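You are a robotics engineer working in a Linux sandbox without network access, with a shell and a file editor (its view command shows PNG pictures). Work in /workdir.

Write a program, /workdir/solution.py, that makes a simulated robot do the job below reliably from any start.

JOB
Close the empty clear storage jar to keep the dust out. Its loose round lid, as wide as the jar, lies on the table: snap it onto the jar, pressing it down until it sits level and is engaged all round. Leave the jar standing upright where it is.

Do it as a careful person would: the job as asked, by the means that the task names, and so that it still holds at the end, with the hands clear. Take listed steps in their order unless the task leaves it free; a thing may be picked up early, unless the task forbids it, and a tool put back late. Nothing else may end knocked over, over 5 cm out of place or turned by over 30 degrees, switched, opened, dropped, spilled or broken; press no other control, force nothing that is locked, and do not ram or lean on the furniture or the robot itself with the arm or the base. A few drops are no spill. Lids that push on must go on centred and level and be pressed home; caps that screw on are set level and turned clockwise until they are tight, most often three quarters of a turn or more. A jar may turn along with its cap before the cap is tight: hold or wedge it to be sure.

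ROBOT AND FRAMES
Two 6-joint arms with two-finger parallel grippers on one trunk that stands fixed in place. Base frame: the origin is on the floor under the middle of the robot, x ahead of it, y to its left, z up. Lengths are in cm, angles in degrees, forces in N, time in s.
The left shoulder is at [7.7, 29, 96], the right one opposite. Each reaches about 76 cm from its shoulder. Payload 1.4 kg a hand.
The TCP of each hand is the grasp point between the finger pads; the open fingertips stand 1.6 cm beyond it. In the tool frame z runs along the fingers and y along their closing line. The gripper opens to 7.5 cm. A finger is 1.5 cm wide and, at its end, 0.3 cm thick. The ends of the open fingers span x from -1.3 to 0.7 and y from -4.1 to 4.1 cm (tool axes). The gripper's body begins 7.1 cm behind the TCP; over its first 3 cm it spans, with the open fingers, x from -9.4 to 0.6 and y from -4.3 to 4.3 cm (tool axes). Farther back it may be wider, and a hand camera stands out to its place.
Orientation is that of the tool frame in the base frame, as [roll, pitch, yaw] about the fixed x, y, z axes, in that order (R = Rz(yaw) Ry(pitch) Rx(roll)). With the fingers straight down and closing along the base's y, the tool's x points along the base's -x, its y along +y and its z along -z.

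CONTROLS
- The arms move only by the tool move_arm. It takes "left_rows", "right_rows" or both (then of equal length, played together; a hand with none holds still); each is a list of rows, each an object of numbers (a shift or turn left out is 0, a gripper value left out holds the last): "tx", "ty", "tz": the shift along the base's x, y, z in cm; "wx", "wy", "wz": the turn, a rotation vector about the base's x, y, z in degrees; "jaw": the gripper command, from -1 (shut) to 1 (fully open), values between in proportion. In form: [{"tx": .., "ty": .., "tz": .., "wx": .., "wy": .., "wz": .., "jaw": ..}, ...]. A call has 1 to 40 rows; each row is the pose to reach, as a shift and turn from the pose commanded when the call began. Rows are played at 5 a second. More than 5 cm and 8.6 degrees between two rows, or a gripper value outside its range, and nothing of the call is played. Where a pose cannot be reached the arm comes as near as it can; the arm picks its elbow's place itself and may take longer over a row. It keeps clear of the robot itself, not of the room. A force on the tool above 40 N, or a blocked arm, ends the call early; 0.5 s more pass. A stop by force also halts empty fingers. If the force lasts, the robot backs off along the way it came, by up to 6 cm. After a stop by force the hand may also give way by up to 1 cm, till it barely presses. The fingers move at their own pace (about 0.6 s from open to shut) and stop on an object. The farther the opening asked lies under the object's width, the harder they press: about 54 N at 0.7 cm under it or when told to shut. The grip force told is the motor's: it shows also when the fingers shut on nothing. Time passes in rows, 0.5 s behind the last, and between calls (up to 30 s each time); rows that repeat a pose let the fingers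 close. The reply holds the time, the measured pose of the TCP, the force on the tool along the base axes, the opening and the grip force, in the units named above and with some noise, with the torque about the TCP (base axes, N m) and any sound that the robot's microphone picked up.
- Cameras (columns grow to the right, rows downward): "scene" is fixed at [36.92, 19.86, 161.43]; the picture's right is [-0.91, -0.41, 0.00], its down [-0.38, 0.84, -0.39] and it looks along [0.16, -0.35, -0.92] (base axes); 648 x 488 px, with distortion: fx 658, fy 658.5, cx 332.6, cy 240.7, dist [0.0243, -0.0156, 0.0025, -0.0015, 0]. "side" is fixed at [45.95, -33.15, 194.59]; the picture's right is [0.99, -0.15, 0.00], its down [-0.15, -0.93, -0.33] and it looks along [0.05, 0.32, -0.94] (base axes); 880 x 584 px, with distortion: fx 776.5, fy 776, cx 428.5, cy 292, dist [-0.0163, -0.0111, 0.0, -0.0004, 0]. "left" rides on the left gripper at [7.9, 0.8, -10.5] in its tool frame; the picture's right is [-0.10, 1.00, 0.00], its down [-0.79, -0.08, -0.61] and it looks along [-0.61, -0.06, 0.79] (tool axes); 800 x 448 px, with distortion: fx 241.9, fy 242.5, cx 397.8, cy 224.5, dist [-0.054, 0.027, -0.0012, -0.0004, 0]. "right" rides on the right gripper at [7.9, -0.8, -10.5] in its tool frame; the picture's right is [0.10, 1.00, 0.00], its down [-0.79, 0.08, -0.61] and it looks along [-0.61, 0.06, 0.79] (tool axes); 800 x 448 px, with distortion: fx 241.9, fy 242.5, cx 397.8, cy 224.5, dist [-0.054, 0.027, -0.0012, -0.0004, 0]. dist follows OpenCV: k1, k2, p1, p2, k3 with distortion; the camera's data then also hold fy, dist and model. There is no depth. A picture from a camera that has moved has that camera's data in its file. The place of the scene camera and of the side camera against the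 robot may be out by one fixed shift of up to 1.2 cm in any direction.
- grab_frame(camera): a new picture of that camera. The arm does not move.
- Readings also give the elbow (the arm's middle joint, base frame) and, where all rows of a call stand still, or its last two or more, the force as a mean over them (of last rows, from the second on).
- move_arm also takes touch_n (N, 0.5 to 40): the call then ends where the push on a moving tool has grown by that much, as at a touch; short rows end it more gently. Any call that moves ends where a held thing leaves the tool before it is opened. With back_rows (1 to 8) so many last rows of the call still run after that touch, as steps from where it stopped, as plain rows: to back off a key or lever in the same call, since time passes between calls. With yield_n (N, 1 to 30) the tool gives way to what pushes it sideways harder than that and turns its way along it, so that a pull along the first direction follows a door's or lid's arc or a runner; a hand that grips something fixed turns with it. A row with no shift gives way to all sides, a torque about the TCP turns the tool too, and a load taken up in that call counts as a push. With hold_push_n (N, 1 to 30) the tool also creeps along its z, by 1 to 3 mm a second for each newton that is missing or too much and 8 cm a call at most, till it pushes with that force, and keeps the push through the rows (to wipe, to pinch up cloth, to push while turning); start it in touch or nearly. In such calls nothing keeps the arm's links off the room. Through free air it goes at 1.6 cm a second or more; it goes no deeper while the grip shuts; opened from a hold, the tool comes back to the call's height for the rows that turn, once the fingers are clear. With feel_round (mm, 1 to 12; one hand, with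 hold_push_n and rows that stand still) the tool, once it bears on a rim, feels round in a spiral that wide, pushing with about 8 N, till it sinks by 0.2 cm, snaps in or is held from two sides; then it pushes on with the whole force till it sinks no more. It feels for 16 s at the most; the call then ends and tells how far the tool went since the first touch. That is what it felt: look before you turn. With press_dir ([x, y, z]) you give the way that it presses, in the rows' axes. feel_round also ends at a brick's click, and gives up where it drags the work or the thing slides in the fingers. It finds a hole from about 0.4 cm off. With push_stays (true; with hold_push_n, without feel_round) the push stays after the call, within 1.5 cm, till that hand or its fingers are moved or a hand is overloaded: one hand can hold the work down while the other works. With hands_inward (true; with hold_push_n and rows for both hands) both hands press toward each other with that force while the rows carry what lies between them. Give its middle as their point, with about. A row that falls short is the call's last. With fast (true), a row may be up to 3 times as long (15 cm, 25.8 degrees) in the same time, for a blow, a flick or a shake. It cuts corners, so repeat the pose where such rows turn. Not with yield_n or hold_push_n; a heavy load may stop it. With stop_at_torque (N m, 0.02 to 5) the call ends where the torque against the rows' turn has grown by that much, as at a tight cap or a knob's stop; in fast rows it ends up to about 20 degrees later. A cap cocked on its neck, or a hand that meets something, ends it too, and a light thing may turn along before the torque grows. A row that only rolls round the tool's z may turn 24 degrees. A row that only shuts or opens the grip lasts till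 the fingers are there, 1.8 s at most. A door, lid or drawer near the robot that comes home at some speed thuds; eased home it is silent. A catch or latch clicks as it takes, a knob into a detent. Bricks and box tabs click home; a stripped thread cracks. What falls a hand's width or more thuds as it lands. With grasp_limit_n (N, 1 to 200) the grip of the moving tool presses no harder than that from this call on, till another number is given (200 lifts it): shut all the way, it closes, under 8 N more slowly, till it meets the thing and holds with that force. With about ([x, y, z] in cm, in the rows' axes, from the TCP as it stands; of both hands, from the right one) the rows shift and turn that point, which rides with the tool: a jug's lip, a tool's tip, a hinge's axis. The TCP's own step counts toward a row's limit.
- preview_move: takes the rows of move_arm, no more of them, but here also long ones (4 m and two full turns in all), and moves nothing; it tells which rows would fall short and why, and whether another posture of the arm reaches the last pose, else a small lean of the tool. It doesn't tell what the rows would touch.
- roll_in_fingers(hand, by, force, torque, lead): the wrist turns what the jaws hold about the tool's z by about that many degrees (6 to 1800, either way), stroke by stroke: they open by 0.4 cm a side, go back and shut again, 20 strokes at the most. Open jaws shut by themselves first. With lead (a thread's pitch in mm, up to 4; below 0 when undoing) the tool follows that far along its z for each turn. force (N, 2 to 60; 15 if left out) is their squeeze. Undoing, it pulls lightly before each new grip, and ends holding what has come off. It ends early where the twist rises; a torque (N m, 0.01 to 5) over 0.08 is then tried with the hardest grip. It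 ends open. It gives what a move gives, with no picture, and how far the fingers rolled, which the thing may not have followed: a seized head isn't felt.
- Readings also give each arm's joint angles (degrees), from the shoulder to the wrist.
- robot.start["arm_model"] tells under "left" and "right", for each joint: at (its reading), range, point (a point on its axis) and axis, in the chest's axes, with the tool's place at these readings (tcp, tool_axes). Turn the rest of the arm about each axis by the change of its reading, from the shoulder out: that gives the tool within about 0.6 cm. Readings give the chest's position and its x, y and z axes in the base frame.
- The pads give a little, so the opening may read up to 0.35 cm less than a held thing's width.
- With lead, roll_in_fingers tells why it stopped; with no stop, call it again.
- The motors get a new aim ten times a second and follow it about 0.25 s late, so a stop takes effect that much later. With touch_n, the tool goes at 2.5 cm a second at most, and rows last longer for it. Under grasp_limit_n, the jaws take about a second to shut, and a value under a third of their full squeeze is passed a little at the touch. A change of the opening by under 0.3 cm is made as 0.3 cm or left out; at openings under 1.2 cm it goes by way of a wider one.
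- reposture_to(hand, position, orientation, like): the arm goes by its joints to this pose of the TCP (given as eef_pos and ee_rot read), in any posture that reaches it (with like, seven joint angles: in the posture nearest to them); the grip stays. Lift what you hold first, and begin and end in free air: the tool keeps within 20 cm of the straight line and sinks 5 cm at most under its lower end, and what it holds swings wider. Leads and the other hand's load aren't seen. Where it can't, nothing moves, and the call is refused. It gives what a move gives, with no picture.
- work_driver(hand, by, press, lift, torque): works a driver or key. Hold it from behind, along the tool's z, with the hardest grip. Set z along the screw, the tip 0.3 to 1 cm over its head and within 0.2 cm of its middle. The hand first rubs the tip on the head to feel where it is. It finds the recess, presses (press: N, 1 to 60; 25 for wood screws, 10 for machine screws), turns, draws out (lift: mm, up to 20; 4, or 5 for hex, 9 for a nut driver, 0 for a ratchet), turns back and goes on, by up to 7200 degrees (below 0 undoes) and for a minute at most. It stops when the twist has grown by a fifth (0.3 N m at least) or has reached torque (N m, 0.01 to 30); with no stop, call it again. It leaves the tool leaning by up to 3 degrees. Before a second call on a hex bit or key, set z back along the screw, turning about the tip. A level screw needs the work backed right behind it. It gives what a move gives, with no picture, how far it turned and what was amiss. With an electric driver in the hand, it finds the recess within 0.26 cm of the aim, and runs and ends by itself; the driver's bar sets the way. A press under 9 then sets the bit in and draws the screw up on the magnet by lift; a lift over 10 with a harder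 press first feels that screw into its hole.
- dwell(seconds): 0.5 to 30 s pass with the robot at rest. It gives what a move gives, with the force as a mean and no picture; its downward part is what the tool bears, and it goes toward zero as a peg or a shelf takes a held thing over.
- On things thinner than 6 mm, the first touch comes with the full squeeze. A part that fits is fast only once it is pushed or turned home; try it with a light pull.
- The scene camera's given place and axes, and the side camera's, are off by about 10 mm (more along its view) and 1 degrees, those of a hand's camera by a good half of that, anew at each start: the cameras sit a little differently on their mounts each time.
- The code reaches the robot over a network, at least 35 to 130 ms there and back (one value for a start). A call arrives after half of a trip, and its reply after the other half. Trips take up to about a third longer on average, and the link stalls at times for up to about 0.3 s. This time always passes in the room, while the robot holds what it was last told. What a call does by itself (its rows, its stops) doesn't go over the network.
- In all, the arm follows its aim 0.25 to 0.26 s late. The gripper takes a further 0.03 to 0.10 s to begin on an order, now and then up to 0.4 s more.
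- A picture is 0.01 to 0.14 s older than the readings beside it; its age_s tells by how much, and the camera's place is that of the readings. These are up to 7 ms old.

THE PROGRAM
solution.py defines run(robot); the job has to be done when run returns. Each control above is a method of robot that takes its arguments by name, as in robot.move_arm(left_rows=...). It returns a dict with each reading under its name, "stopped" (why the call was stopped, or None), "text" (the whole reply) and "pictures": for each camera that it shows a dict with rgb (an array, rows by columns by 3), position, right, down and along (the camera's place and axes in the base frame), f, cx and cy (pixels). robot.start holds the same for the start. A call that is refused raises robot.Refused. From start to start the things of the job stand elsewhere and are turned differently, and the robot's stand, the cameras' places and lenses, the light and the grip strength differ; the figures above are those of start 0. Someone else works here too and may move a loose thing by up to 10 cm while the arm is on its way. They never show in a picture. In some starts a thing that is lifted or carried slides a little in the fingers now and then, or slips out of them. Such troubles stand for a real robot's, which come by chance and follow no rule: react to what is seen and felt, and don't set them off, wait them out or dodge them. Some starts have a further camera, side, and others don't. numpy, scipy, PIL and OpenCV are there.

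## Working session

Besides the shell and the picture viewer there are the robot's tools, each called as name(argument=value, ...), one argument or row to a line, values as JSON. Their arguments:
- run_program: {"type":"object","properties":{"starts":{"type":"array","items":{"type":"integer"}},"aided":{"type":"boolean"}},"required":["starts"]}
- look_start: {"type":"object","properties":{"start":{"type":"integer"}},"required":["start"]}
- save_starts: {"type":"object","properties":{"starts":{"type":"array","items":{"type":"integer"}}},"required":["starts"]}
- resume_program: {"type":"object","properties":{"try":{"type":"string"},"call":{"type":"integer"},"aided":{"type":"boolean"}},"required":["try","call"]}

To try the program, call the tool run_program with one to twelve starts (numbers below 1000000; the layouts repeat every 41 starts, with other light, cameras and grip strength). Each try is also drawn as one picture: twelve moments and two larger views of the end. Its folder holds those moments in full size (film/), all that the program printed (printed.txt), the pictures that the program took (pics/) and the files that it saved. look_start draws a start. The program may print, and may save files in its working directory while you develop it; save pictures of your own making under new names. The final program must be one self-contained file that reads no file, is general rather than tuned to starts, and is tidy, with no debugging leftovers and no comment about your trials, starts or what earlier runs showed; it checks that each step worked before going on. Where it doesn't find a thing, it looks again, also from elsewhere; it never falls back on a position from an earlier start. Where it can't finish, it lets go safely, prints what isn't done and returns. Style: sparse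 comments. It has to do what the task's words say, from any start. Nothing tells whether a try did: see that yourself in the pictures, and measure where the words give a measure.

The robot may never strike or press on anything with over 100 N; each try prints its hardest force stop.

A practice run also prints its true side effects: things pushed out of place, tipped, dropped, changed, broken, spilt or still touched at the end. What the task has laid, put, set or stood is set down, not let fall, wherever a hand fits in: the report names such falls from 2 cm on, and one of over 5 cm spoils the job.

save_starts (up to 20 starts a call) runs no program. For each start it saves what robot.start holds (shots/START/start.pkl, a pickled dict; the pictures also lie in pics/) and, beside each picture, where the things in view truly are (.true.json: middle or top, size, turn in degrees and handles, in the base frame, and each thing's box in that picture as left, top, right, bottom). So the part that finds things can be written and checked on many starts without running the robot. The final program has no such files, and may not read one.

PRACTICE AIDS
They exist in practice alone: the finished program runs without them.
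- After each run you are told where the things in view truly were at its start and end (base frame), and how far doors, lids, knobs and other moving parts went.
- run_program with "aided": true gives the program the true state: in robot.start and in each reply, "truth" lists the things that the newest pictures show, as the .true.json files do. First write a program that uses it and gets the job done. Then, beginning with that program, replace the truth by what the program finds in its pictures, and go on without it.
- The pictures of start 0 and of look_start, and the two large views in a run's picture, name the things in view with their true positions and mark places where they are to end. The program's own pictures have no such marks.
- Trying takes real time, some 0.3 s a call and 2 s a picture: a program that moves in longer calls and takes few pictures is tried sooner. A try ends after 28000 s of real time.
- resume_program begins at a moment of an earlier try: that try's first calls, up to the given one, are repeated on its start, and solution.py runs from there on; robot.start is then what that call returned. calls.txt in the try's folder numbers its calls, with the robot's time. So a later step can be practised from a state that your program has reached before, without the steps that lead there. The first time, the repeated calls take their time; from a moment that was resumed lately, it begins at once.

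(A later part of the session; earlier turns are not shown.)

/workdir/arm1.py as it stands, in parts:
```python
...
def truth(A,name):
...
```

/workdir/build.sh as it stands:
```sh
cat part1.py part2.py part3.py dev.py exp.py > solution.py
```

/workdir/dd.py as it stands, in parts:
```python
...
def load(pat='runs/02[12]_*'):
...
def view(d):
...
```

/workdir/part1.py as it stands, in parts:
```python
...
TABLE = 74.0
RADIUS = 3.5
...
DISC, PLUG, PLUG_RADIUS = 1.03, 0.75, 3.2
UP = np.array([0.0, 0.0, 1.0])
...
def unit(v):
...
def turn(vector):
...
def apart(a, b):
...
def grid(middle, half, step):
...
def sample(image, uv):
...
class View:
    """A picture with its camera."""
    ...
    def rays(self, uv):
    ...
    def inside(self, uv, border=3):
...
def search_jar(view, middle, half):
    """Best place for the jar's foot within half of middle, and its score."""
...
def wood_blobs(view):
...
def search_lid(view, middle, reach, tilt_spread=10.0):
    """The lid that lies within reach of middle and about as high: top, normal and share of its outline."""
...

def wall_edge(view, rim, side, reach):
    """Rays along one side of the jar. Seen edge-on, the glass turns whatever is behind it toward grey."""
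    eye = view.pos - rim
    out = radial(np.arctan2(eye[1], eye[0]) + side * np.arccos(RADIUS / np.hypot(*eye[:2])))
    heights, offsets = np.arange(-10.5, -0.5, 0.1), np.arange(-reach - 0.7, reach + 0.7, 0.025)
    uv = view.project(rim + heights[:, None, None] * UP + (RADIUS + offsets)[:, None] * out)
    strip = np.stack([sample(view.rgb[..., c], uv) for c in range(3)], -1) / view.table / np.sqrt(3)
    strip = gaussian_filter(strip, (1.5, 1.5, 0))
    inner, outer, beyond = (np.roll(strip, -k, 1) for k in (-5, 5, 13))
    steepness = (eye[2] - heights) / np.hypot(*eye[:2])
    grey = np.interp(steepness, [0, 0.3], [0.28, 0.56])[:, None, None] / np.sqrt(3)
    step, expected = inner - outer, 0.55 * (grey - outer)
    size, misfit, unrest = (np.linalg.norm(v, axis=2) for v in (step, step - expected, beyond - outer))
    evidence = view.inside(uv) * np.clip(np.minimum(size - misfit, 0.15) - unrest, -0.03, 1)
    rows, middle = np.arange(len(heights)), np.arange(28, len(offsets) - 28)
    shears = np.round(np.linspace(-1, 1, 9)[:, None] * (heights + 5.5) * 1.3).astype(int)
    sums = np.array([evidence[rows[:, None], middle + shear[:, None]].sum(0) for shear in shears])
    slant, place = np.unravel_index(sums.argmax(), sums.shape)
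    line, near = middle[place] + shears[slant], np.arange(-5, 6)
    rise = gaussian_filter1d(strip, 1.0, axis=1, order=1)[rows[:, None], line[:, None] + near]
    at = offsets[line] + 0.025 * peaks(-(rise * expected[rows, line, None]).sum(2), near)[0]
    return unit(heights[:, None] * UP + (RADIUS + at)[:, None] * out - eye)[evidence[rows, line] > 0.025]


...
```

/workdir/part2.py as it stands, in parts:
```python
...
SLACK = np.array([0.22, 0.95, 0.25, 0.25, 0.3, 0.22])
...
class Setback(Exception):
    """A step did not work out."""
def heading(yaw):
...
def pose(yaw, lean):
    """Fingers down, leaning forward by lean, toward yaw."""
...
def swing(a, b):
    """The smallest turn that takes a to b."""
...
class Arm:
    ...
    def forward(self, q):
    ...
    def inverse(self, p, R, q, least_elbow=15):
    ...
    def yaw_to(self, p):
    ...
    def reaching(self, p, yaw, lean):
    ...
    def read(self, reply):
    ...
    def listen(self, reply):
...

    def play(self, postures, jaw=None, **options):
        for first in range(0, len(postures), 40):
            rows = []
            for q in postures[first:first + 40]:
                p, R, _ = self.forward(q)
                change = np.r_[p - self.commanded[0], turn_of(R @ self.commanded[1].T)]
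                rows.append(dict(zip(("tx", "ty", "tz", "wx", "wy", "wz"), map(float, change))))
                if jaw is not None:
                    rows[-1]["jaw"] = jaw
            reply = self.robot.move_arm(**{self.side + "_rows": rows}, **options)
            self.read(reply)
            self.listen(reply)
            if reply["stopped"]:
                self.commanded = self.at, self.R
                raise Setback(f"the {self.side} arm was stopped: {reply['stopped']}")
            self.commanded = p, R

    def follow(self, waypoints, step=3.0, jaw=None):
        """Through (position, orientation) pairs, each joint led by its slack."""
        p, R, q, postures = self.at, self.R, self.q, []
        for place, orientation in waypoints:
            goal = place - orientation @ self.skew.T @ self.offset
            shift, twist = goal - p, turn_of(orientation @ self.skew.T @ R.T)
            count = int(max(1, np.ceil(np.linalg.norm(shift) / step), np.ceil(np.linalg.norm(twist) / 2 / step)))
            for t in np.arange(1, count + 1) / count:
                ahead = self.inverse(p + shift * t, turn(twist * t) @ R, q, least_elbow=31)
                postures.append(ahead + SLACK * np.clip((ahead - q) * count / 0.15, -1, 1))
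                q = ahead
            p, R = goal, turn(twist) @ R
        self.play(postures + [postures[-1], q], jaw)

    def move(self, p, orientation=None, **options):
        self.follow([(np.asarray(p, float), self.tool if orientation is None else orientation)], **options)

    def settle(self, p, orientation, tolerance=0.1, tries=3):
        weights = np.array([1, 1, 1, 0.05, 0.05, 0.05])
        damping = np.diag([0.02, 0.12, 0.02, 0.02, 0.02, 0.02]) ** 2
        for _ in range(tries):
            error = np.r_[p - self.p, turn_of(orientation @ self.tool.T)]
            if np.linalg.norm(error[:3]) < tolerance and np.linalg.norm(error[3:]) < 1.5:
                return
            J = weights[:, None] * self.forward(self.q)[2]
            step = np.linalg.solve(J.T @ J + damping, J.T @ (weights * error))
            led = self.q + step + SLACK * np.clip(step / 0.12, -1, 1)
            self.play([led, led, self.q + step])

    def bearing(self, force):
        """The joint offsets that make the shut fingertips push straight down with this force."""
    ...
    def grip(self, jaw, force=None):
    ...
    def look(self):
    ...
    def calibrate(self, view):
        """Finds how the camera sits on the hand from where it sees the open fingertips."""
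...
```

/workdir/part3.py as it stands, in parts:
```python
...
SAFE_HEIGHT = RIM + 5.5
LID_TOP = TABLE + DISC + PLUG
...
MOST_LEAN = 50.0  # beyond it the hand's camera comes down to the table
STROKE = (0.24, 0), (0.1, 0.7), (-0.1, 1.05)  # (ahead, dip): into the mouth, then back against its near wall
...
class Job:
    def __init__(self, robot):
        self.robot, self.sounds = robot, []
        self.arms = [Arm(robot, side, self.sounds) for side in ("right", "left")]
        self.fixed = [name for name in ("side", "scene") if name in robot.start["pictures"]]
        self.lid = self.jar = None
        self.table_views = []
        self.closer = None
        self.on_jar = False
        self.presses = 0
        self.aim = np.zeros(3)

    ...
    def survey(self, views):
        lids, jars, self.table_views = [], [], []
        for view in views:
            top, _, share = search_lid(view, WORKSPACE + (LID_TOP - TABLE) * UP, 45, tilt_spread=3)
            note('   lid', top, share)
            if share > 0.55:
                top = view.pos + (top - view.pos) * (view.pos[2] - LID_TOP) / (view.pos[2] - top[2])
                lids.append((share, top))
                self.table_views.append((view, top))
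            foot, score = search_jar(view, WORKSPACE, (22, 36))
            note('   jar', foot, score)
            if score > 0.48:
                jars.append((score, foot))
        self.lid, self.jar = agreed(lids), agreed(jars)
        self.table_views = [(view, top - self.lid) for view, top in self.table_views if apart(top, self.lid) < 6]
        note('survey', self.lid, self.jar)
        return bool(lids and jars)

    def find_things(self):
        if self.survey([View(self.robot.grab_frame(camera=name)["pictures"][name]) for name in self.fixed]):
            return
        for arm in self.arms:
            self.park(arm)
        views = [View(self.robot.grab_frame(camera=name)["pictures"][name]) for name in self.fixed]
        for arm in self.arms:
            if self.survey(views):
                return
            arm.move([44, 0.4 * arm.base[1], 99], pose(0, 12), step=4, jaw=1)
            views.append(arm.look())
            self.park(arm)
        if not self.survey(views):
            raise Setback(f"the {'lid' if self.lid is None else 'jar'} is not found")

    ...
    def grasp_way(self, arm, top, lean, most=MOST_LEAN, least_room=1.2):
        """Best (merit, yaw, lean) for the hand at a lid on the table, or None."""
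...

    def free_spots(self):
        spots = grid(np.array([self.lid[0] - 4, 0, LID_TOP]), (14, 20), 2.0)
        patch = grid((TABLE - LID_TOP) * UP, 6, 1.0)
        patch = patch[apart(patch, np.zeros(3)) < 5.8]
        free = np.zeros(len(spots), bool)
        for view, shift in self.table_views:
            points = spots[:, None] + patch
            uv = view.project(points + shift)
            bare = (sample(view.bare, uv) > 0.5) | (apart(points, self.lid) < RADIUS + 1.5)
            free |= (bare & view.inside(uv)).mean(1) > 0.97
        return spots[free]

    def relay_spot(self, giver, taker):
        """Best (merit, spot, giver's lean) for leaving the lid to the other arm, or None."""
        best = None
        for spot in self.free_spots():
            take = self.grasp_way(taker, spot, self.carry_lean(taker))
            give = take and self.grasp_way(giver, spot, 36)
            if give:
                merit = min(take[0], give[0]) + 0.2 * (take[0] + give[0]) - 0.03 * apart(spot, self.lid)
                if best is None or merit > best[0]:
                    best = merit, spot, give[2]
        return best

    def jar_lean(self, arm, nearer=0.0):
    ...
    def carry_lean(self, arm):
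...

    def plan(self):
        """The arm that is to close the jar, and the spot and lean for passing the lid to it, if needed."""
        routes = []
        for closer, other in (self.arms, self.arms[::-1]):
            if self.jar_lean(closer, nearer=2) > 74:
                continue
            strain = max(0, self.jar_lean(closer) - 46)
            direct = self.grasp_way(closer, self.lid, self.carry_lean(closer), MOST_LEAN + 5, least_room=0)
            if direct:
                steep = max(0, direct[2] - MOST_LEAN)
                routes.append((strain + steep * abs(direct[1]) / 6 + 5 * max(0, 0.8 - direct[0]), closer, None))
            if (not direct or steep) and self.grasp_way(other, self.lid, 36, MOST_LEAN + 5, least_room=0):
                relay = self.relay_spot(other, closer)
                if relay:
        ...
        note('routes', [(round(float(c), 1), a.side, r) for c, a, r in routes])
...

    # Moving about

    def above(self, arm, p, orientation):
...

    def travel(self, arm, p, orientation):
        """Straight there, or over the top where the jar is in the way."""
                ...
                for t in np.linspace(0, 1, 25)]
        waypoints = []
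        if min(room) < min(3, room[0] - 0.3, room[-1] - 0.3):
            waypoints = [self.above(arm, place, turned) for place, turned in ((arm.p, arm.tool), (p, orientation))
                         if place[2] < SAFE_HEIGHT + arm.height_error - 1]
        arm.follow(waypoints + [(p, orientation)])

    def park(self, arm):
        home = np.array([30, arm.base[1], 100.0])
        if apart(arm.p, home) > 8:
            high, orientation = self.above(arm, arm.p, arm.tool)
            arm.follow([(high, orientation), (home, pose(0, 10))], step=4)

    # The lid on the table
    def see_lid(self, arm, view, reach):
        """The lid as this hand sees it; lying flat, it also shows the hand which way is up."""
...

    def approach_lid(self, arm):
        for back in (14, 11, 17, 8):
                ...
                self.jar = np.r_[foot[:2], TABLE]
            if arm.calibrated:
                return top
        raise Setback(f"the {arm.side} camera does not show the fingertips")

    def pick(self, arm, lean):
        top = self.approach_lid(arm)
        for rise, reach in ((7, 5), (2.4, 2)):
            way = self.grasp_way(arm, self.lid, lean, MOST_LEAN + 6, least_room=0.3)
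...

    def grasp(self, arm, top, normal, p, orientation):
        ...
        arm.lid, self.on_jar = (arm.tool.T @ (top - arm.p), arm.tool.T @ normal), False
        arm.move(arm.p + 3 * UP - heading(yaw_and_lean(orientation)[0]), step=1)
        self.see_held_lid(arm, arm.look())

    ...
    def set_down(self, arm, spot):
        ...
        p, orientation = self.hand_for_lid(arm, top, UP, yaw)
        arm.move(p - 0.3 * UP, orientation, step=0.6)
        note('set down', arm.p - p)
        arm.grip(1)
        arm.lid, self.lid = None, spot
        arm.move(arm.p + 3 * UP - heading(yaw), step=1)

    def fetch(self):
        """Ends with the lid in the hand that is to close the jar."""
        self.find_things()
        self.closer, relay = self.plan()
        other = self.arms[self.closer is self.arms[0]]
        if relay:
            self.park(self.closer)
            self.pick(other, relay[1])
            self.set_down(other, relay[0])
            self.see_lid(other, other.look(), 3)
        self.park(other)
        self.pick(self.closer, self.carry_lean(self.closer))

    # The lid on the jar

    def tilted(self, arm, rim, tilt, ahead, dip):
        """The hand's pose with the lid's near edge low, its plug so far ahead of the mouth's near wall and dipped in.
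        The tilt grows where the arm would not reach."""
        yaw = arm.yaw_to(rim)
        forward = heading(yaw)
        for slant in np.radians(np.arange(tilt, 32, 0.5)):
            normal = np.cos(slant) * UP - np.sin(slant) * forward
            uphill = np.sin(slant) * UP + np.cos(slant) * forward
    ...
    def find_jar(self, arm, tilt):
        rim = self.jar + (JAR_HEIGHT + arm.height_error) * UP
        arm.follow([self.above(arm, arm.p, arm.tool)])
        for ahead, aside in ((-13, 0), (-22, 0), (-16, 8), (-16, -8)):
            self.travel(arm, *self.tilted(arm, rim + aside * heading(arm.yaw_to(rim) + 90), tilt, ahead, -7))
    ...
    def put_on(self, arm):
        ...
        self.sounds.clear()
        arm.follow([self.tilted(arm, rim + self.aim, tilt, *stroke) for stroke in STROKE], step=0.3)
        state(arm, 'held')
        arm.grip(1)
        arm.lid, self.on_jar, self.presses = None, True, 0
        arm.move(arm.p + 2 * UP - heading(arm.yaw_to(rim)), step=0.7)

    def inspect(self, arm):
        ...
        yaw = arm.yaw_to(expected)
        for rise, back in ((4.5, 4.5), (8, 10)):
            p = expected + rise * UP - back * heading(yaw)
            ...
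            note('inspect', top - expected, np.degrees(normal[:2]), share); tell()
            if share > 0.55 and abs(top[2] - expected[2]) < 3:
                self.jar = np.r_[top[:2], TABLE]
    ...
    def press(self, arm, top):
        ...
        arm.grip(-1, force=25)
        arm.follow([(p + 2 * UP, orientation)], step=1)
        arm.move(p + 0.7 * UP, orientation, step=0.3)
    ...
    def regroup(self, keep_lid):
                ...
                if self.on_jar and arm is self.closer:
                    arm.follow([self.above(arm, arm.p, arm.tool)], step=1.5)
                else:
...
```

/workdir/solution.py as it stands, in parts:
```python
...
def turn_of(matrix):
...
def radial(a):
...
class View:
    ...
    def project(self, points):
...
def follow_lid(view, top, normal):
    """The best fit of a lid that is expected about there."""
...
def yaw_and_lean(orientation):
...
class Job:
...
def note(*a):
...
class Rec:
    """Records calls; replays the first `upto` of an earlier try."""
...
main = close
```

View /workdir/m.png

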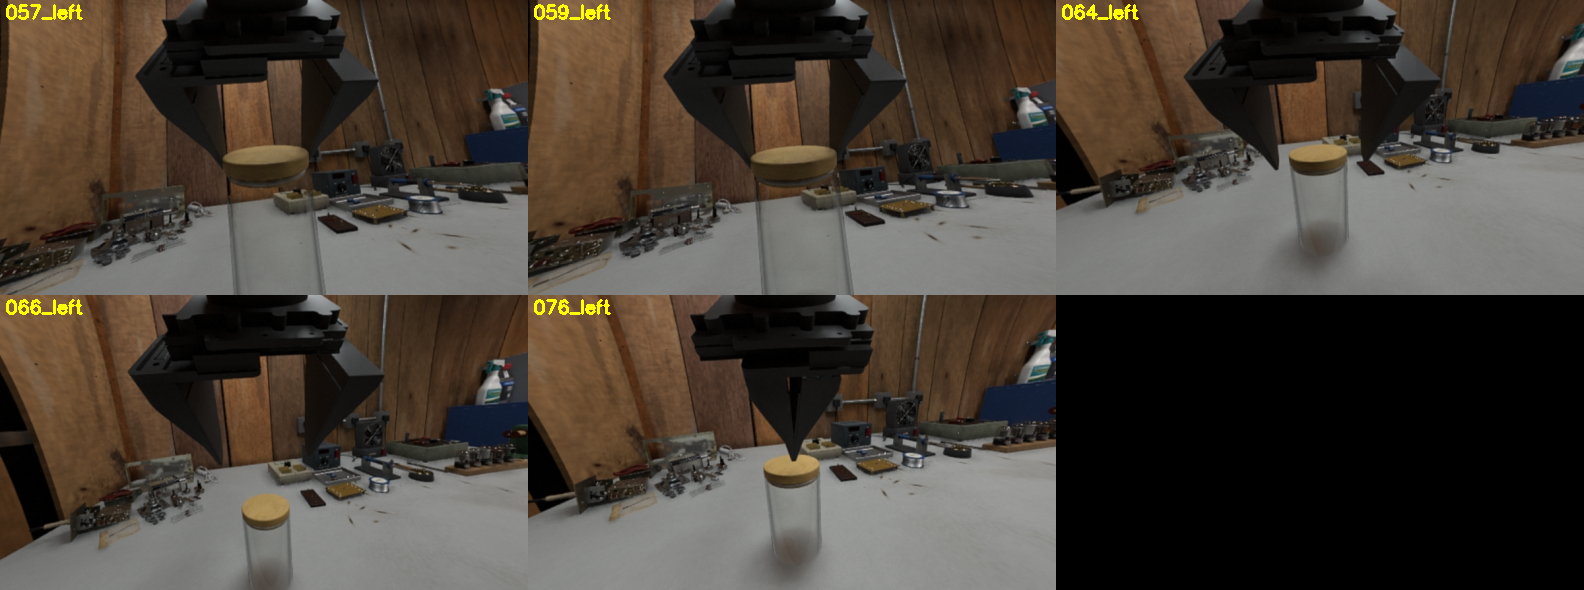

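```bash
cd /workdir && cat > e11.py <<'EOF'
import sys,pickle,types,cv2,numpy as np,importlib.util
run=sys.argv[1]
spec=importlib.util.spec_from_file_location('m',f'runs/{run}/solution.py');S=importlib.util.module_from_spec(spec);spec.loader.exec_module(S)
st,log=pickle.load(open(f'runs/{run}/log.pkl','rb'))
S.REC=S.Rec(types.SimpleNamespace(),run,len(log));ims=[]
sl=S.search_lid;J=[]
init=S.Job.__init__
def ini(self,r): init(self,r);J.append(self)
S.Job.__init__=ini
def search(view,expected,reach,*a,**k):
    r=sl(view,expected,reach,*a,**k)
    if J[0].on_jar:
        arm=J[0].closer;f=S.follow_lid(view,expected,S.UP)
        print(len(S.REC.log),'exp',expected,'search',r[0]-expected,round(r[2],2),'follow',f[0]-expected,round(f[2],2),'p',arm.p,'at',arm.at,'skew',S.turn_of(arm.skew),'lean',round(S.yaw_and_lean(arm.tool)[1]),'age',list(S.REC.log[-1][2]['pictures'].values())[0].get('age_s'))
        im=view.rgb[...,::-1].astype(np.uint8).copy()
        for top,c in ((expected,(0,0,255)),(r[0],(0,255,0))):
            for u in view.project(top+3.5*S.radial(np.arange(0,6.3,.15))): cv2.circle(im,tuple(u.astype(int).tolist()),1,c,-1)
        ims.append(im[::-1,::-1][100:,200:600])
    return r
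S.search_lid=search
S.main(S.REC);cv2.imwrite('m.png',np.hstack(ims))
EOF
python e11.py 026_start53; grep "see_lid left\|at grasp\|calib" runs/026_start53/notes.txt; python e7.py 026_start53 25 40 | cut -c1-200
```

```text
53 exp [71.78 20.59 86.87] search [0. 0. 0.] 0.0 follow [0. 0. 0.] 0.0 p [67.08 21.22 91.45] at [69.63 20.8  93.14] skew [-1.12  7.26 -0.85] lean 40 age 0.028
55 exp [71.78 20.59 86.87] search [-0.84  0.14 -1.86] 0.93 follow [-0.84  0.14 -1.86] 0.93 p [62.41 21.93 96.29] at [64.96 21.51 97.98] skew [-1.12  7.26 -0.85] lean 40 age 0.048
62 exp [70.93 20.73 86.87] search [ 2.12 -0.42  0.18] 0.89 follow [ 2.12 -0.42  0.18] 0.89 p [66.43 21.3  91.33] at [69.04 20.87 92.93] skew [-1.12  7.26 -0.85] lean 38 age 0.035
The lid is snapped on and sits level.
[5] calibrate right [-0.15  0.39 -0.11] 0.88
[12] at grasp [-0.04  0.05 -0.01] lean 46.00 skew [-1.98  0.61  1.28]
[24] calibrate left [-0.03  0.06  0.49] 0.55
[24] see_lid left [67.13 -3.25 77.89] [-0.11  0.07  0.99] 0.86
[26] see_lid left [63.32 -0.42 76.06] [-0.   -0.03  1.  ] 0.96
[28] see_lid left [63.69 -0.77 76.18] [-0.01  0.    1.  ] 0.92
[31] see_lid left [63.7  -0.93 76.08] [-0.  0.  1.] 0.86
[32] at grasp [-0.01  0.1  -0.06] lean 41.50 skew [-0.59  7.25 -0.41]
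25 left 7 tz [-3.21 -4.3  -5.4  -6.49 -7.25 -7.25 -6.45] p [62.33 -1.06 83.89] F [-6.7  3.6 -0.7] q [28 61  0 56 16 88  1]  
26 grab_frame  [('gla', [73.8, 20.4, 79.7]), ('lid', [65.2, -0.3, 74.9])]
27 left 4 tz [-3.11 -4.94 -4.94 -3.98] p [64.27 -1.21 80.35] F [-7.6  4.4  0. ] q [28 69  0 47 16 89  0]  
28 grab_frame  [('gla', [73.8, 20.4, 79.7]), ('lid', [65.2, -0.3, 74.9])]
29 left 4 tz [-1.49 -1.85 -1.85 -0.88] p [65.07 -1.65 79.24] F [ 2.  -1.8  0. ] q [28 74  0 42 16 89  0]  
30 left 3 tz [ 0.92  0.92 -0.01] p [65.21 -1.66 79.67] F [ 1.8 -1.3 -0.1] q [28 73  0 41 17 89  0]  
31 grab_frame  [('gla', [73.8, 20.4, 79.7]), ('lid', [65.2, -0.3, 74.9])]
32 left 5 tz [-1.39 -1.94 -2.43 -2.43 -1.45] p [65.66 -1.92 78.16] F [12.  -5.3 -2. ] q [28 77  0 38 17 89  0]  
33 left 6 tz [-0.06 -0.06 -0.06 -0.06 -0.06 -0.06] p [65.75 -1.96 78.26] F [ 9.1 -4.7  0.7] q [28 77  0 38 16 89  0]  
34 left 6 tz [1.83 2.58 3.31 3.93 3.93 3.1 ] p [64.81 -1.46 81.28] F [ 6.5 -4.  -0.7] q [28 69  0 46 16 89  0]  
35 grab_frame  [('gla', [73.8, 20.4, 79.7]), ('lid', [64.9, -0.1, 77.8])]
36 left 7 tz [ 3.2   5.54  8.03 10.58 12.93 12.93 11.78] p [62.59 -0.25 92.4 ] F [ 2.3 -0.8 -0.4] q [28 56  0 46 30 89  0]  
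37 left 10 tz [0.86 1.44 2.02 2.6  3.19 3.78 4.37 4.96 4.96] p [60.88 21.7  96.96] F [-1.4  0.3 -0.5] q [ 8 27  0 88 12 89 -1]  
38 grab_frame  [('gla', [73.8, 20.4, 79.7]), ('lid', [61.5, 21.9, 93.6])]
39 left 6 tz [-1.64 -2.24 -2.84 -3.45 -3.45 -2.52] p [69.44 20.58 93.95] F [-8.8  1.5 -3.2] q [ 8 50  0 58 19 90 -1]  
40 grab_frame  [('gla', [73.8, 20.4, 79.7]), ('lid', [69.8, 20.8, 90.4])]
```

View /workdir/m.png

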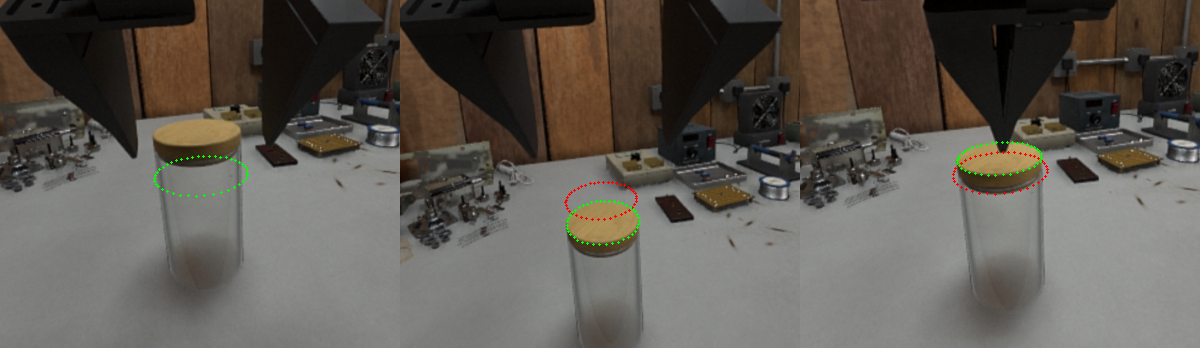

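```bash
cd /workdir && cp part3.py part3_v3.py && cat > exp.py <<'EOF'
RESUME = ()
SHOW = ('STOP', 'Traceback', 'HEARD')
def main(robot):
    for k in range(24):
        robot.grab_frame(camera='left')
    for k in range(4):
        robot.dwell(seconds=1.0)
        robot.grab_frame(camera='left')
EOF
sh build.sh; sed -n 50,54p runs/026_start53/calls.txt
```

```text
50 66.0 s move_arm
51 67.7 s move_arm
52 70.1 s move_arm
53 70.1 s grab_frame
54 72.3 s move_arm
```

resume_program(
  try="026_start53",
  call=52,
  aided=true,
)

```text
start 53: the program ran to its end; ended at 78 s after 32 calls; force stops 0; side effects: none; picture: runs/027_start53/film.png
truly, at the start (base frame, cm): glass storage jar middle [73.8, 20.4, 79.7], turned 86.0 degrees
truly, at the end (base frame, cm): glass storage jar middle [73.8, 20.4, 79.7], turned 85.0 degrees; lid middle [73.9, 20.4, 85.8], turned -63.0 degrees; turret board middle [93.0, 2.5, 74.9], turned -96.0 degrees; orange-white-red resistor middle [95.7, 37.7, 74.2], turned -62.0 degrees; brown-black-brown resistor middle [96.6, 38.4, 74.2], turned -60.0 degrees; brown-red-red resistor middle [97.5, 38.5, 74.2], turned -60.0 degrees; red-red-brown resistor middle [98.4, 38.8, 74.2], turned -62.0 degrees; small snap bushing middle [95.1, 45.8, 74.3], turned -90.0 degrees; small electrolytic capacitor middle [100.8, 37.7, 74.3], turned -55.0 degrees; small snap bushing middle [96.5, 44.7, 74.3], turned -90.0 degrees; volume shaft middle [100.7, 40.8, 75.2], turned to 0.0 degrees (shut 0.0, open 300.0); small electrolytic capacitor middle [101.6, 38.7, 74.3], turned -56.0 degrees; circuit board middle [92.5, -8.5, 74.8], turned -86.0 degrees; large snap bushing middle [96.6, 47.3, 74.3], turned -90.0 degrees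; large snap bushing middle [98.6, 45.6, 74.3], turned -90.0 degrees; switched volume control middle [103.1, 42.5, 75.2], turned -157.0 degrees
truly, parts that move: temperature dial turns from 0 (shut) to 270 (open) degrees: 0 at the start, 0 to 0 on the way, 0 at the end; volume shaft turns from 0 (shut) to 300 (open) degrees: 0 at the start, 0 to 0 on the way, 0 at the end
```

```bash
cd /workdir && cat > e12.py <<'EOF'
import pickle,sys,numpy as np,solution as S
st,log=pickle.load(open(f'runs/{sys.argv[1]}/log.pkl','rb'))
ct=[l.split()[1] for l in open(f'runs/{sys.argv[1]}/calls.txt')][-len(log):]
for t,(n,kw,r) in zip(ct,log):
    if n!='grab_frame': print(t,n,r['left_eef_pos'],r['left_joint angles']);continue
    p=r['pictures']['left'];v=S.View(p);b=[x for x in S.wood_blobs(v) if abs(x[:,0].mean()-400)<60 and 40<x[:,1].mean()<330]
    b=max(b,key=len) if b else np.zeros((1,2));ray=v.rays(b.mean(0))[0]
    print(t,'cam',v.pos,'pitch %.1f'%np.degrees(np.arcsin(v.axes[2,2])),'lid px',b.mean(0).round(),'elev %.1f'%np.degrees(np.arcsin(ray[2])),p.get('age_s'))
EOF
python e12.py 027_start53
```

```text
70.1 cam [56.85 23.72 94.5 ] pitch -5.1 lid px [396. 212.] elev -8.0 0.041
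70.2 cam [56.86 23.72 94.52] pitch -5.1 lid px [396. 208.] elev -9.0 0.021
70.3 cam [56.91 23.71 94.61] pitch -4.9 lid px [395. 203.] elev -10.0 0.025
70.3 cam [56.94 23.71 94.63] pitch -4.8 lid px [394. 198.] elev -11.1 0.018
70.4 cam [56.94 23.71 94.64] pitch -4.8 lid px [400. 190.] elev -12.9 0.032
70.5 cam [56.93 23.71 94.62] pitch -4.8 lid px [399. 186.] elev -13.7 0.026
70.5 cam [56.93 23.71 94.61] pitch -4.9 lid px [399. 183.] elev -14.6 0.029
70.6 cam [56.93 23.71 94.61] pitch -4.9 lid px [399. 181.] elev -15.0 0.046
70.7 cam [56.93 23.71 94.61] pitch -4.9 lid px [398. 175.] elev -16.4 0.026
70.7 cam [56.93 23.71 94.61] pitch -4.9 lid px [398. 171.] elev -17.3 0.02
70.8 cam [56.99 23.7  94.77] pitch -4.5 lid px [398. 167.] elev -17.8 0.033
70.9 cam [57.06 23.69 94.84] pitch -4.4 lid px [397. 165.] elev -18.3 0.027
70.9 cam [57.06 23.69 94.84] pitch -4.4 lid px [397. 164.] elev -18.4 0.04
71.0 cam [57.06 23.69 94.84] pitch -4.4 lid px [397. 164.] elev -18.4 0.051
71.1 cam [57.06 23.69 94.84] pitch -4.4 lid px [397. 164.] elev -18.4 0.021
71.2 cam [57.06 23.69 94.84] pitch -4.4 lid px [398. 164.] elev -18.4 0.034
71.3 cam [57.06 23.69 94.84] pitch -4.4 lid px [398. 164.] elev -18.4 0.028
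71.3 cam [57.06 23.69 94.85] pitch -4.4 lid px [398. 164.] elev -18.4 0.032
71.4 cam [57.06 23.69 94.85] pitch -4.4 lid px [398. 164.] elev -18.4 0.025
71.5 cam [57.06 23.69 94.85] pitch -4.4 lid px [398. 164.] elev -18.4 0.039
71.5 cam [57.06 23.69 94.85] pitch -4.4 lid px [397. 164.] elev -18.4 0.042
71.6 cam [57.06 23.69 94.85] pitch -4.4 lid px [398. 164.] elev -18.4 0.046
71.7 cam [57.06 23.69 94.85] pitch -4.4 lid px [397. 164.] elev -18.4 0.039
71.8 cam [57.07 23.69 94.85] pitch -4.4 lid px [397. 164.] elev -18.4 0.02
73.3 dwell [69.84, 20.79, 93.67] [8.0, 58.9, 0.0, 37.1, 36.0, 88.9, -0.9]
73.4 cam [57.07 23.69 94.85] pitch -4.4 lid px [397. 164.] elev -18.4 0.045
75.0 dwell [69.84, 20.79, 93.67] [8.0, 58.9, 0.0, 37.1, 36.0, 88.9, -0.9]
75.0 cam [57.08 23.69 94.85] pitch -4.4 lid px [397. 164.] elev -18.4 0.046
76.6 dwell [69.85, 20.79, 93.68] [8.0, 59.0, 0.0, 37.0, 36.0, 88.9, -0.9]
76.6 cam [57.09 23.69 94.86] pitch -4.3 lid px [397. 164.] elev -18.4 0.038
78.2 dwell [69.86, 20.79, 93.69] [8.0, 59.0, 0.0, 37.0, 36.0, 88.9, -0.9]
78.2 cam [57.09 23.69 94.86] pitch -4.3 lid px [397. 164.] elev -18.4 0.03
```

```bash
cd /workdir && python - <<'EOF'
def rep(a,b,n=1):
    global s
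    assert s.count(a)==n,(a,s.count(a));s=s.replace(a,b)
s=open('part1.py').read()
rep('''def wall_edge(''','''def open_table(view, foot):
    """Mask of the bare table that is joined to the place round foot, with no edge between."""
    shade = cv2.GaussianBlur(np.log(view.grey + 12), (0, 0), 2.0)
    even = (np.hypot(*np.gradient(shade)) < 0.015) & (view.bare > 0)
    labels = cv2.connectedComponents(even.astype(np.uint8), connectivity=4)[1]
    ring = view.project(foot + 6.5 * radial(np.linspace(0, 2 * np.pi, 48)))
    columns, rows = ring[view.inside(ring)].astype(int).T
    around = labels[rows, columns]
    if not around.any():
        return np.zeros_like(shade)
    label = np.bincount(around[around > 0]).argmax()
    table = (labels == label) & (shade > np.median(shade[rows, columns][around == label]) - 0.33)
    return cv2.morphologyEx(table.astype(np.float32), cv2.MORPH_CLOSE, np.ones((15, 15)))


def wall_edge(''')
open('part1.py','w').write(s)

s=open('part2.py').read()
a=s.index('    def play(');b=s.index('    def settle(')
s=s[:a]+'''    def play(self, postures, jaw=None, **options):
        rows = []
        for q in postures:
            p, R, _ = self.forward(q)
            change = np.r_[p - self.commanded[0], turn_of(R @ self.commanded[1].T)]
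            rows.append(dict(zip(("tx", "ty", "tz", "wx", "wy", "wz"), map(float, change))))
            if jaw is not None:
                rows[-1]["jaw"] = jaw
        reply = self.robot.move_arm(**{self.side + "_rows": rows}, **options)
        self.read(reply)
        self.listen(reply)
        self.commanded = (self.at, self.R) if reply["stopped"] else (p, R)
        if reply["stopped"]:
            raise Setback(f"the {self.side} arm was stopped ({reply['stopped']})")

    def move(self, p, orientation, step=3.0, jaw=None):
        """A straight move, each joint led by its slack. It is eased in and out, or the soft arm would swing."""
        R = orientation @ self.skew.T
        shift, twist = p - R @ self.offset - self.at, turn_of(R @ self.R.T)
        path = [self.q]
        for t in np.arange(1, 21) / 20:
            path.append(self.inverse(self.at + shift * t, turn(twist * t) @ self.R, path[-1], least_elbow=31))
        changes = np.diff(path, axis=0)
        progress = np.r_[0, np.cumsum(np.abs(changes).max(1) + 1e-6)]
        count = int(np.clip(max(1.5 * np.linalg.norm(shift) / step, 2 + progress[-1] / 1.6), 2, 36))
        phase = 2 * np.pi * np.arange(1, count + 1) / count
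        at = np.interp((phase - np.sin(phase)) / (2 * np.pi) * progress[-1], progress, np.arange(21))
        piece = np.minimum(at.astype(int), 19)
        postures = np.array(path)[piece] + changes[piece] * (at - piece)[:, None]
        led = postures + SLACK * np.clip(20 * changes[piece] / 0.15, -1, 1)
        self.play([*led, led[-1], *[path[-1]] * (3 if count > 10 else 1)], jaw)

'''+s[b:]
open('part2.py','w').write(s)

s=open('part3.py').read()
rep('''        self.table_views = []
''','''        self.table_view = None
''')
rep('''        lids, jars, self.table_views = [], [], []
''','''        lids, jars = [], []
''')
rep('''                self.table_views.append((view, top))
''','')
rep('''        self.table_views = [(view, top - self.lid) for view, top in self.table_views if apart(top, self.lid) < 6]
''','')
a=s.index('    def free_spots(');b=s.index('    def relay_spot(')
s=s[:a]+'''    def free_spots(self):
        """Places for the lid on the bare table, as the hand camera showed it; a mere guess before it has."""
        spots = grid(np.array([self.lid[0] - 2, 0, LID_TOP]), (12, 20), 2.0)
        if self.table_view is None:
            return spots[spots[:, 0] > self.lid[0] - 5]
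        view, foot = self.table_view
        patch = grid(np.zeros(3), 6, 1.0)
        points = np.c_[spots[:, :2], 0 * spots[:, 2] + foot[2]][:, None] + patch[apart(patch, np.zeros(3)) < 5.8]
        uv = view.project(points)
        behind = foot + 2 * unit((foot - view.pos) * [1, 1, 0])
        under_lid = np.minimum(apart(points, foot), apart(points, behind)) < RADIUS + 1.5
        return spots[((sample(open_table(view, foot), uv) > 0.5) & view.inside(uv) | under_lid).mean(1) > 0.97]

'''+s[b:]
a=s.index('    def plan(');b=s.index('    # Moving about')
s=s[:a]+'''    def other(self, arm):
        return self.arms[arm is self.arms[0]]

    def plan(self, ready):
        """The arm that picks the lid up, the one that closes the jar, and the spot and lean for passing it over."""
        routes = []
        for closer in self.arms:
            if self.jar_lean(closer, nearer=2) > 74:
                continue
            giver, strain = self.other(closer), max(0, self.jar_lean(closer) - 46)
            direct = self.grasp_way(closer, self.lid, self.carry_lean(closer), MOST_LEAN + 4, least_room=0.6)
            if direct:
                awkward = max(0, direct[2] - MOST_LEAN) * abs(direct[1]) / 6 + 5 * max(0, 0.8 - direct[0])
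                routes.append((strain + awkward, closer, closer, None))
            if (not direct or awkward) and self.grasp_way(giver, self.lid, 36, MOST_LEAN + 4, least_room=0.6):
                relay = self.relay_spot(giver, closer)
                if relay:
                    routes.append((strain + 7 - min(relay[0], 3), giver, closer, relay[1:]))
        note('routes', [(round(float(c), 1), g.side, a.side, r) for c, g, a, r in routes])
        if not routes and ready:
            raise Setback("no arm reaches both the lid and the jar")
        nearest = min(self.arms, key=lambda arm: apart(arm.base, self.lid))
        return min(routes, key=lambda route: route[0] - 4 * (route[1] is ready), default=(0, nearest, None, None))[1:]

'''+s[b:]
rep('''        waypoints = []
        if min(room) < min(3, room[0] - 0.3, room[-1] - 0.3):
            waypoints = [self.above(arm, place, turned) for place, turned in ((arm.p, arm.tool), (p, orientation))
                         if place[2] < SAFE_HEIGHT + arm.height_error - 1]
        arm.follow(waypoints + [(p, orientation)])
''','''        if min(room) < min(3, room[0] - 0.3, room[-1] - 0.3):
            for place, turned in ((arm.p, arm.tool), (p, orientation)):
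                if place[2] < SAFE_HEIGHT + arm.height_error - 1:
                    arm.move(*self.above(arm, place, turned))
        arm.move(p, orientation)
''')
rep('''            high, orientation = self.above(arm, arm.p, arm.tool)
            arm.follow([(high, orientation), (home, pose(0, 10))], step=4)
''','''            arm.move(*self.above(arm, arm.p, arm.tool))
            arm.move(home, pose(0, 10))
''')
rep('arm.move([44, 0.4 * arm.base[1], 99], pose(0, 12), step=4, jaw=1)','arm.move(np.array([44, 0.4 * arm.base[1], 99]), pose(0, 12), jaw=1)')
rep('''            if arm.calibrated:
                return top
''','''            if arm.calibrated:
                self.table_view = view, top - (DISC + PLUG) * UP
                return
''')
rep('''        top = self.approach_lid(arm)
        for rise''','''        top = self.lid + arm.height_error * UP
        for rise''')
rep('arm.move(arm.p + 3 * UP - heading(yaw_and_lean(orientation)[0]), step=1)','arm.move(arm.p + 3 * UP - heading(yaw_and_lean(orientation)[0]), arm.tool, step=1)')
rep('''        arm.move(p - 0.3 * UP, orientation, step=0.6)
        note('set down', arm.p - p)
        arm.grip(1)
        arm.lid, self.lid = None, spot
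        arm.move(arm.p + 3 * UP - heading(yaw), step=1)
''','''        arm.move(p, orientation, step=0.4)
        note('set down', arm.p - p)
        arm.play(arm.q + np.r_[np.linspace(0, 3, 8), 3, 3][:, None] * arm.bearing(1.0))
        note('set down', arm.p - p)
        if arm.p[2] < p[2] - 1.3:
            arm.move(p + 2.5 * UP, orientation, step=1)
            raise Setback("the table does not bear the lid there")
        arm.grip(1)
        arm.lid, self.lid = None, spot
        arm.move(p + 3 * UP - heading(yaw), orientation, step=1)
''')
a=s.index('        self.find_things()\n        self.closer, relay');b=s.index('    # The lid on the jar')
s=s[:a]+'''        self.find_things()
        self.table_view = ready = None
        for _ in range(4):
            first, self.closer, relay = self.plan(ready)
            if first is ready:
                break
            self.park(self.other(first))
            self.approach_lid(first)
            ready = first
        else:
            raise Setback("neither arm has a good way to the lid")
        if relay:
            self.pick(first, relay[1])
            self.set_down(first, relay[0])
            self.see_lid(first, first.look(), 3)
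            self.park(first)
            self.approach_lid(self.closer)
        self.pick(self.closer, self.carry_lean(self.closer))

'''+s[b:]
rep('''        arm.follow([self.above(arm, arm.p, arm.tool)])
''','''        arm.move(*self.above(arm, arm.p, arm.tool))
''')
rep('''        arm.follow([self.tilted(arm, rim + self.aim, tilt, *stroke) for stroke in STROKE], step=0.3)
''','''        for ahead, dip in STROKE:
            arm.move(*self.tilted(arm, rim + self.aim, tilt, ahead, dip), step=0.3)
''')
rep('arm.move(arm.p + 2 * UP - heading(arm.yaw_to(rim)), step=0.7)','arm.move(arm.p + 2 * UP - heading(arm.yaw_to(rim)), arm.tool, step=0.7)')
rep('arm.follow([(p + 2 * UP, orientation)], step=1)','arm.move(p + 2 * UP, orientation, step=1)')
rep('arm.follow([self.above(arm, arm.p, arm.tool)], step=1.5)','arm.move(*self.above(arm, arm.p, arm.tool), step=1.5)')
rep('for rise, back in ((4.5, 4.5), (8, 10)):','for rise, back, slack in ((4.5, 4.5, 1.0), (4.5, 5.5, 1.5), (8, 10, 3)):')
rep('abs(top[2] - expected[2]) < 3:','abs(top[2] - expected[2]) < slack:')
open('part3.py','w').write(s)
EOF
cat > exp.py <<'EOF'
RESUME = ()
SHOW = ('STOP', 'Traceback', 'inspect', 'SETBACK')
main = close
EOF
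sh build.sh; grep -n "follow(" solution.py
cat > e13.py <<'EOF'
# open-table mask in the first hand look of logged runs
import pickle,glob,sys,cv2,re,numpy as np,solution as S
ims=[]
for f in sorted(sum((glob.glob(f'runs/{p}/log.pkl') for p in sys.argv[1:]),[])):
    st,log=pickle.load(open(f,'rb'))
    for n,kw,r in log:
        if n=='grab_frame' and kw['camera'] in('left','right'): break
    v=S.View(r['pictures'][kw['camera']]);top,nn,sh=S.search_lid(v,np.array([64,-10,75.8]),20)
    C=S.swing(nn,S.UP);top=v.pos+C@(top-v.pos);v.axes=C@v.axes
    J=S.Job.__new__(S.Job);J.lid=np.r_[top[:2],S.LID_TOP];foot=top-1.78*S.UP;J.table_view=v,foot
    m=S.open_table(v,foot);sp=J.free_spots();im=v.rgb[...,::-1].astype(np.uint8).copy();im[m>0]=im[m>0]*[1,.75,1]
    for u in v.project(np.c_[sp[:,:2],0*sp[:,0]+foot[2]]): cv2.circle(im,tuple(u.astype(int).tolist()),3,(0,200,0),-1)
    im=cv2.resize(im[::-1,::-1],(400,224),interpolation=cv2.INTER_AREA);cv2.putText(im,f[5:-8]+' %.0f'%(sp[:,0].min()-top[0] if len(sp) else 99),(5,15),0,.5,(0,255,255));ims.append(im)
while len(ims)%4: ims.append(0*ims[0])
cv2.imwrite('m.png',np.vstack([np.hstack(ims[i:i+4]) for i in range(0,len(ims),4)]))
EOF
python e13.py '026_*' '024_*'
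```

```text
(no output)
```

View /workdir/m.png

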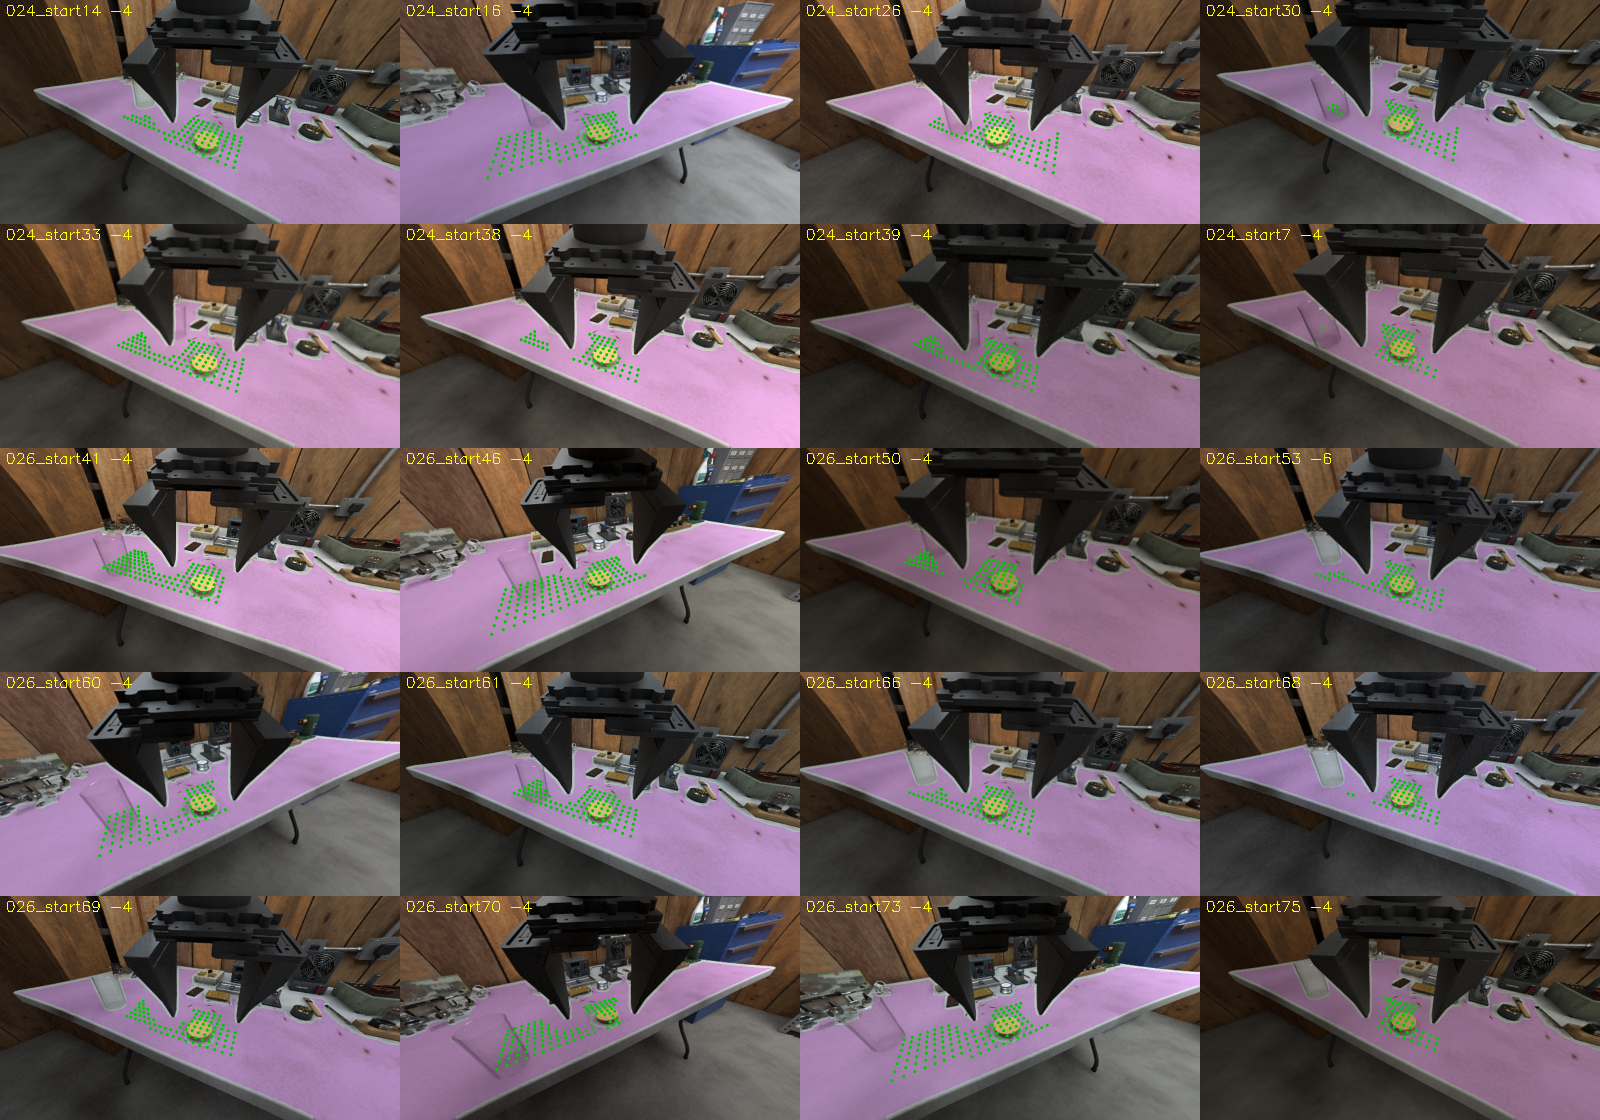

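```bash
cd /workdir && python - <<'EOF'
def rep(a,b,n=1):
    global s
    assert s.count(a)==n,(a,s.count(a));s=s.replace(a,b)
s=open('part3.py').read()
a=s.index('    def approach_lid(');b=s.index('        for rise, reach in')
s=s[:a]+'''    def look_over(self, arm, back, height, lean):
        """A picture from above and behind the lid, with the places of lid and jar brought up to date."""
        yaw = np.clip(arm.yaw_to(self.lid), -20, 20)
        p = np.r_[self.lid[:2], height] - back * heading(yaw)
        self.travel(arm, p, arm.reaching(p, yaw, lean))
        view = arm.look()
        if not arm.calibrated and lean < 30:
            arm.calibrate(view)
        top = self.see_lid(arm, view, 16)
        foot, score = search_jar(view, self.jar + arm.height_error * UP, 13)
        note('jar from lid', foot, score, self.jar, REC.truth.get('jar', {}).get('centre'), REC.truth.get('lid', {}).get('centre'))
        if score > 0.5:
            self.jar = np.r_[foot[:2], TABLE]
        return view, top

    def pick(self, arm, lean):
        for back in (14, 11, 17, 8):
            _, top = self.look_over(arm, back, SAFE_HEIGHT, 22)
            if arm.calibrated:
                break
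        else:
            raise Setback(f"the {arm.side} camera does not show the fingertips")
'''+s[b:]
rep('''            self.approach_lid(first)
''','''            self.table_view = self.look_over(first, 15, SAFE_HEIGHT + 6, 34)
''')
rep('''            self.approach_lid(self.closer)
''','')
rep('''        view, foot = self.table_view
''','''        view, top = self.table_view
        foot = top - (DISC + PLUG) * UP
''')
rep('''        if not routes and ready:''','''        if not routes and ready:''')
open('part3.py','w').write(s)
EOF
sed -i 's/J.table_view=v,foot/J.table_view=v,top/' e13.py; sh build.sh
```

```text
(no output)
```

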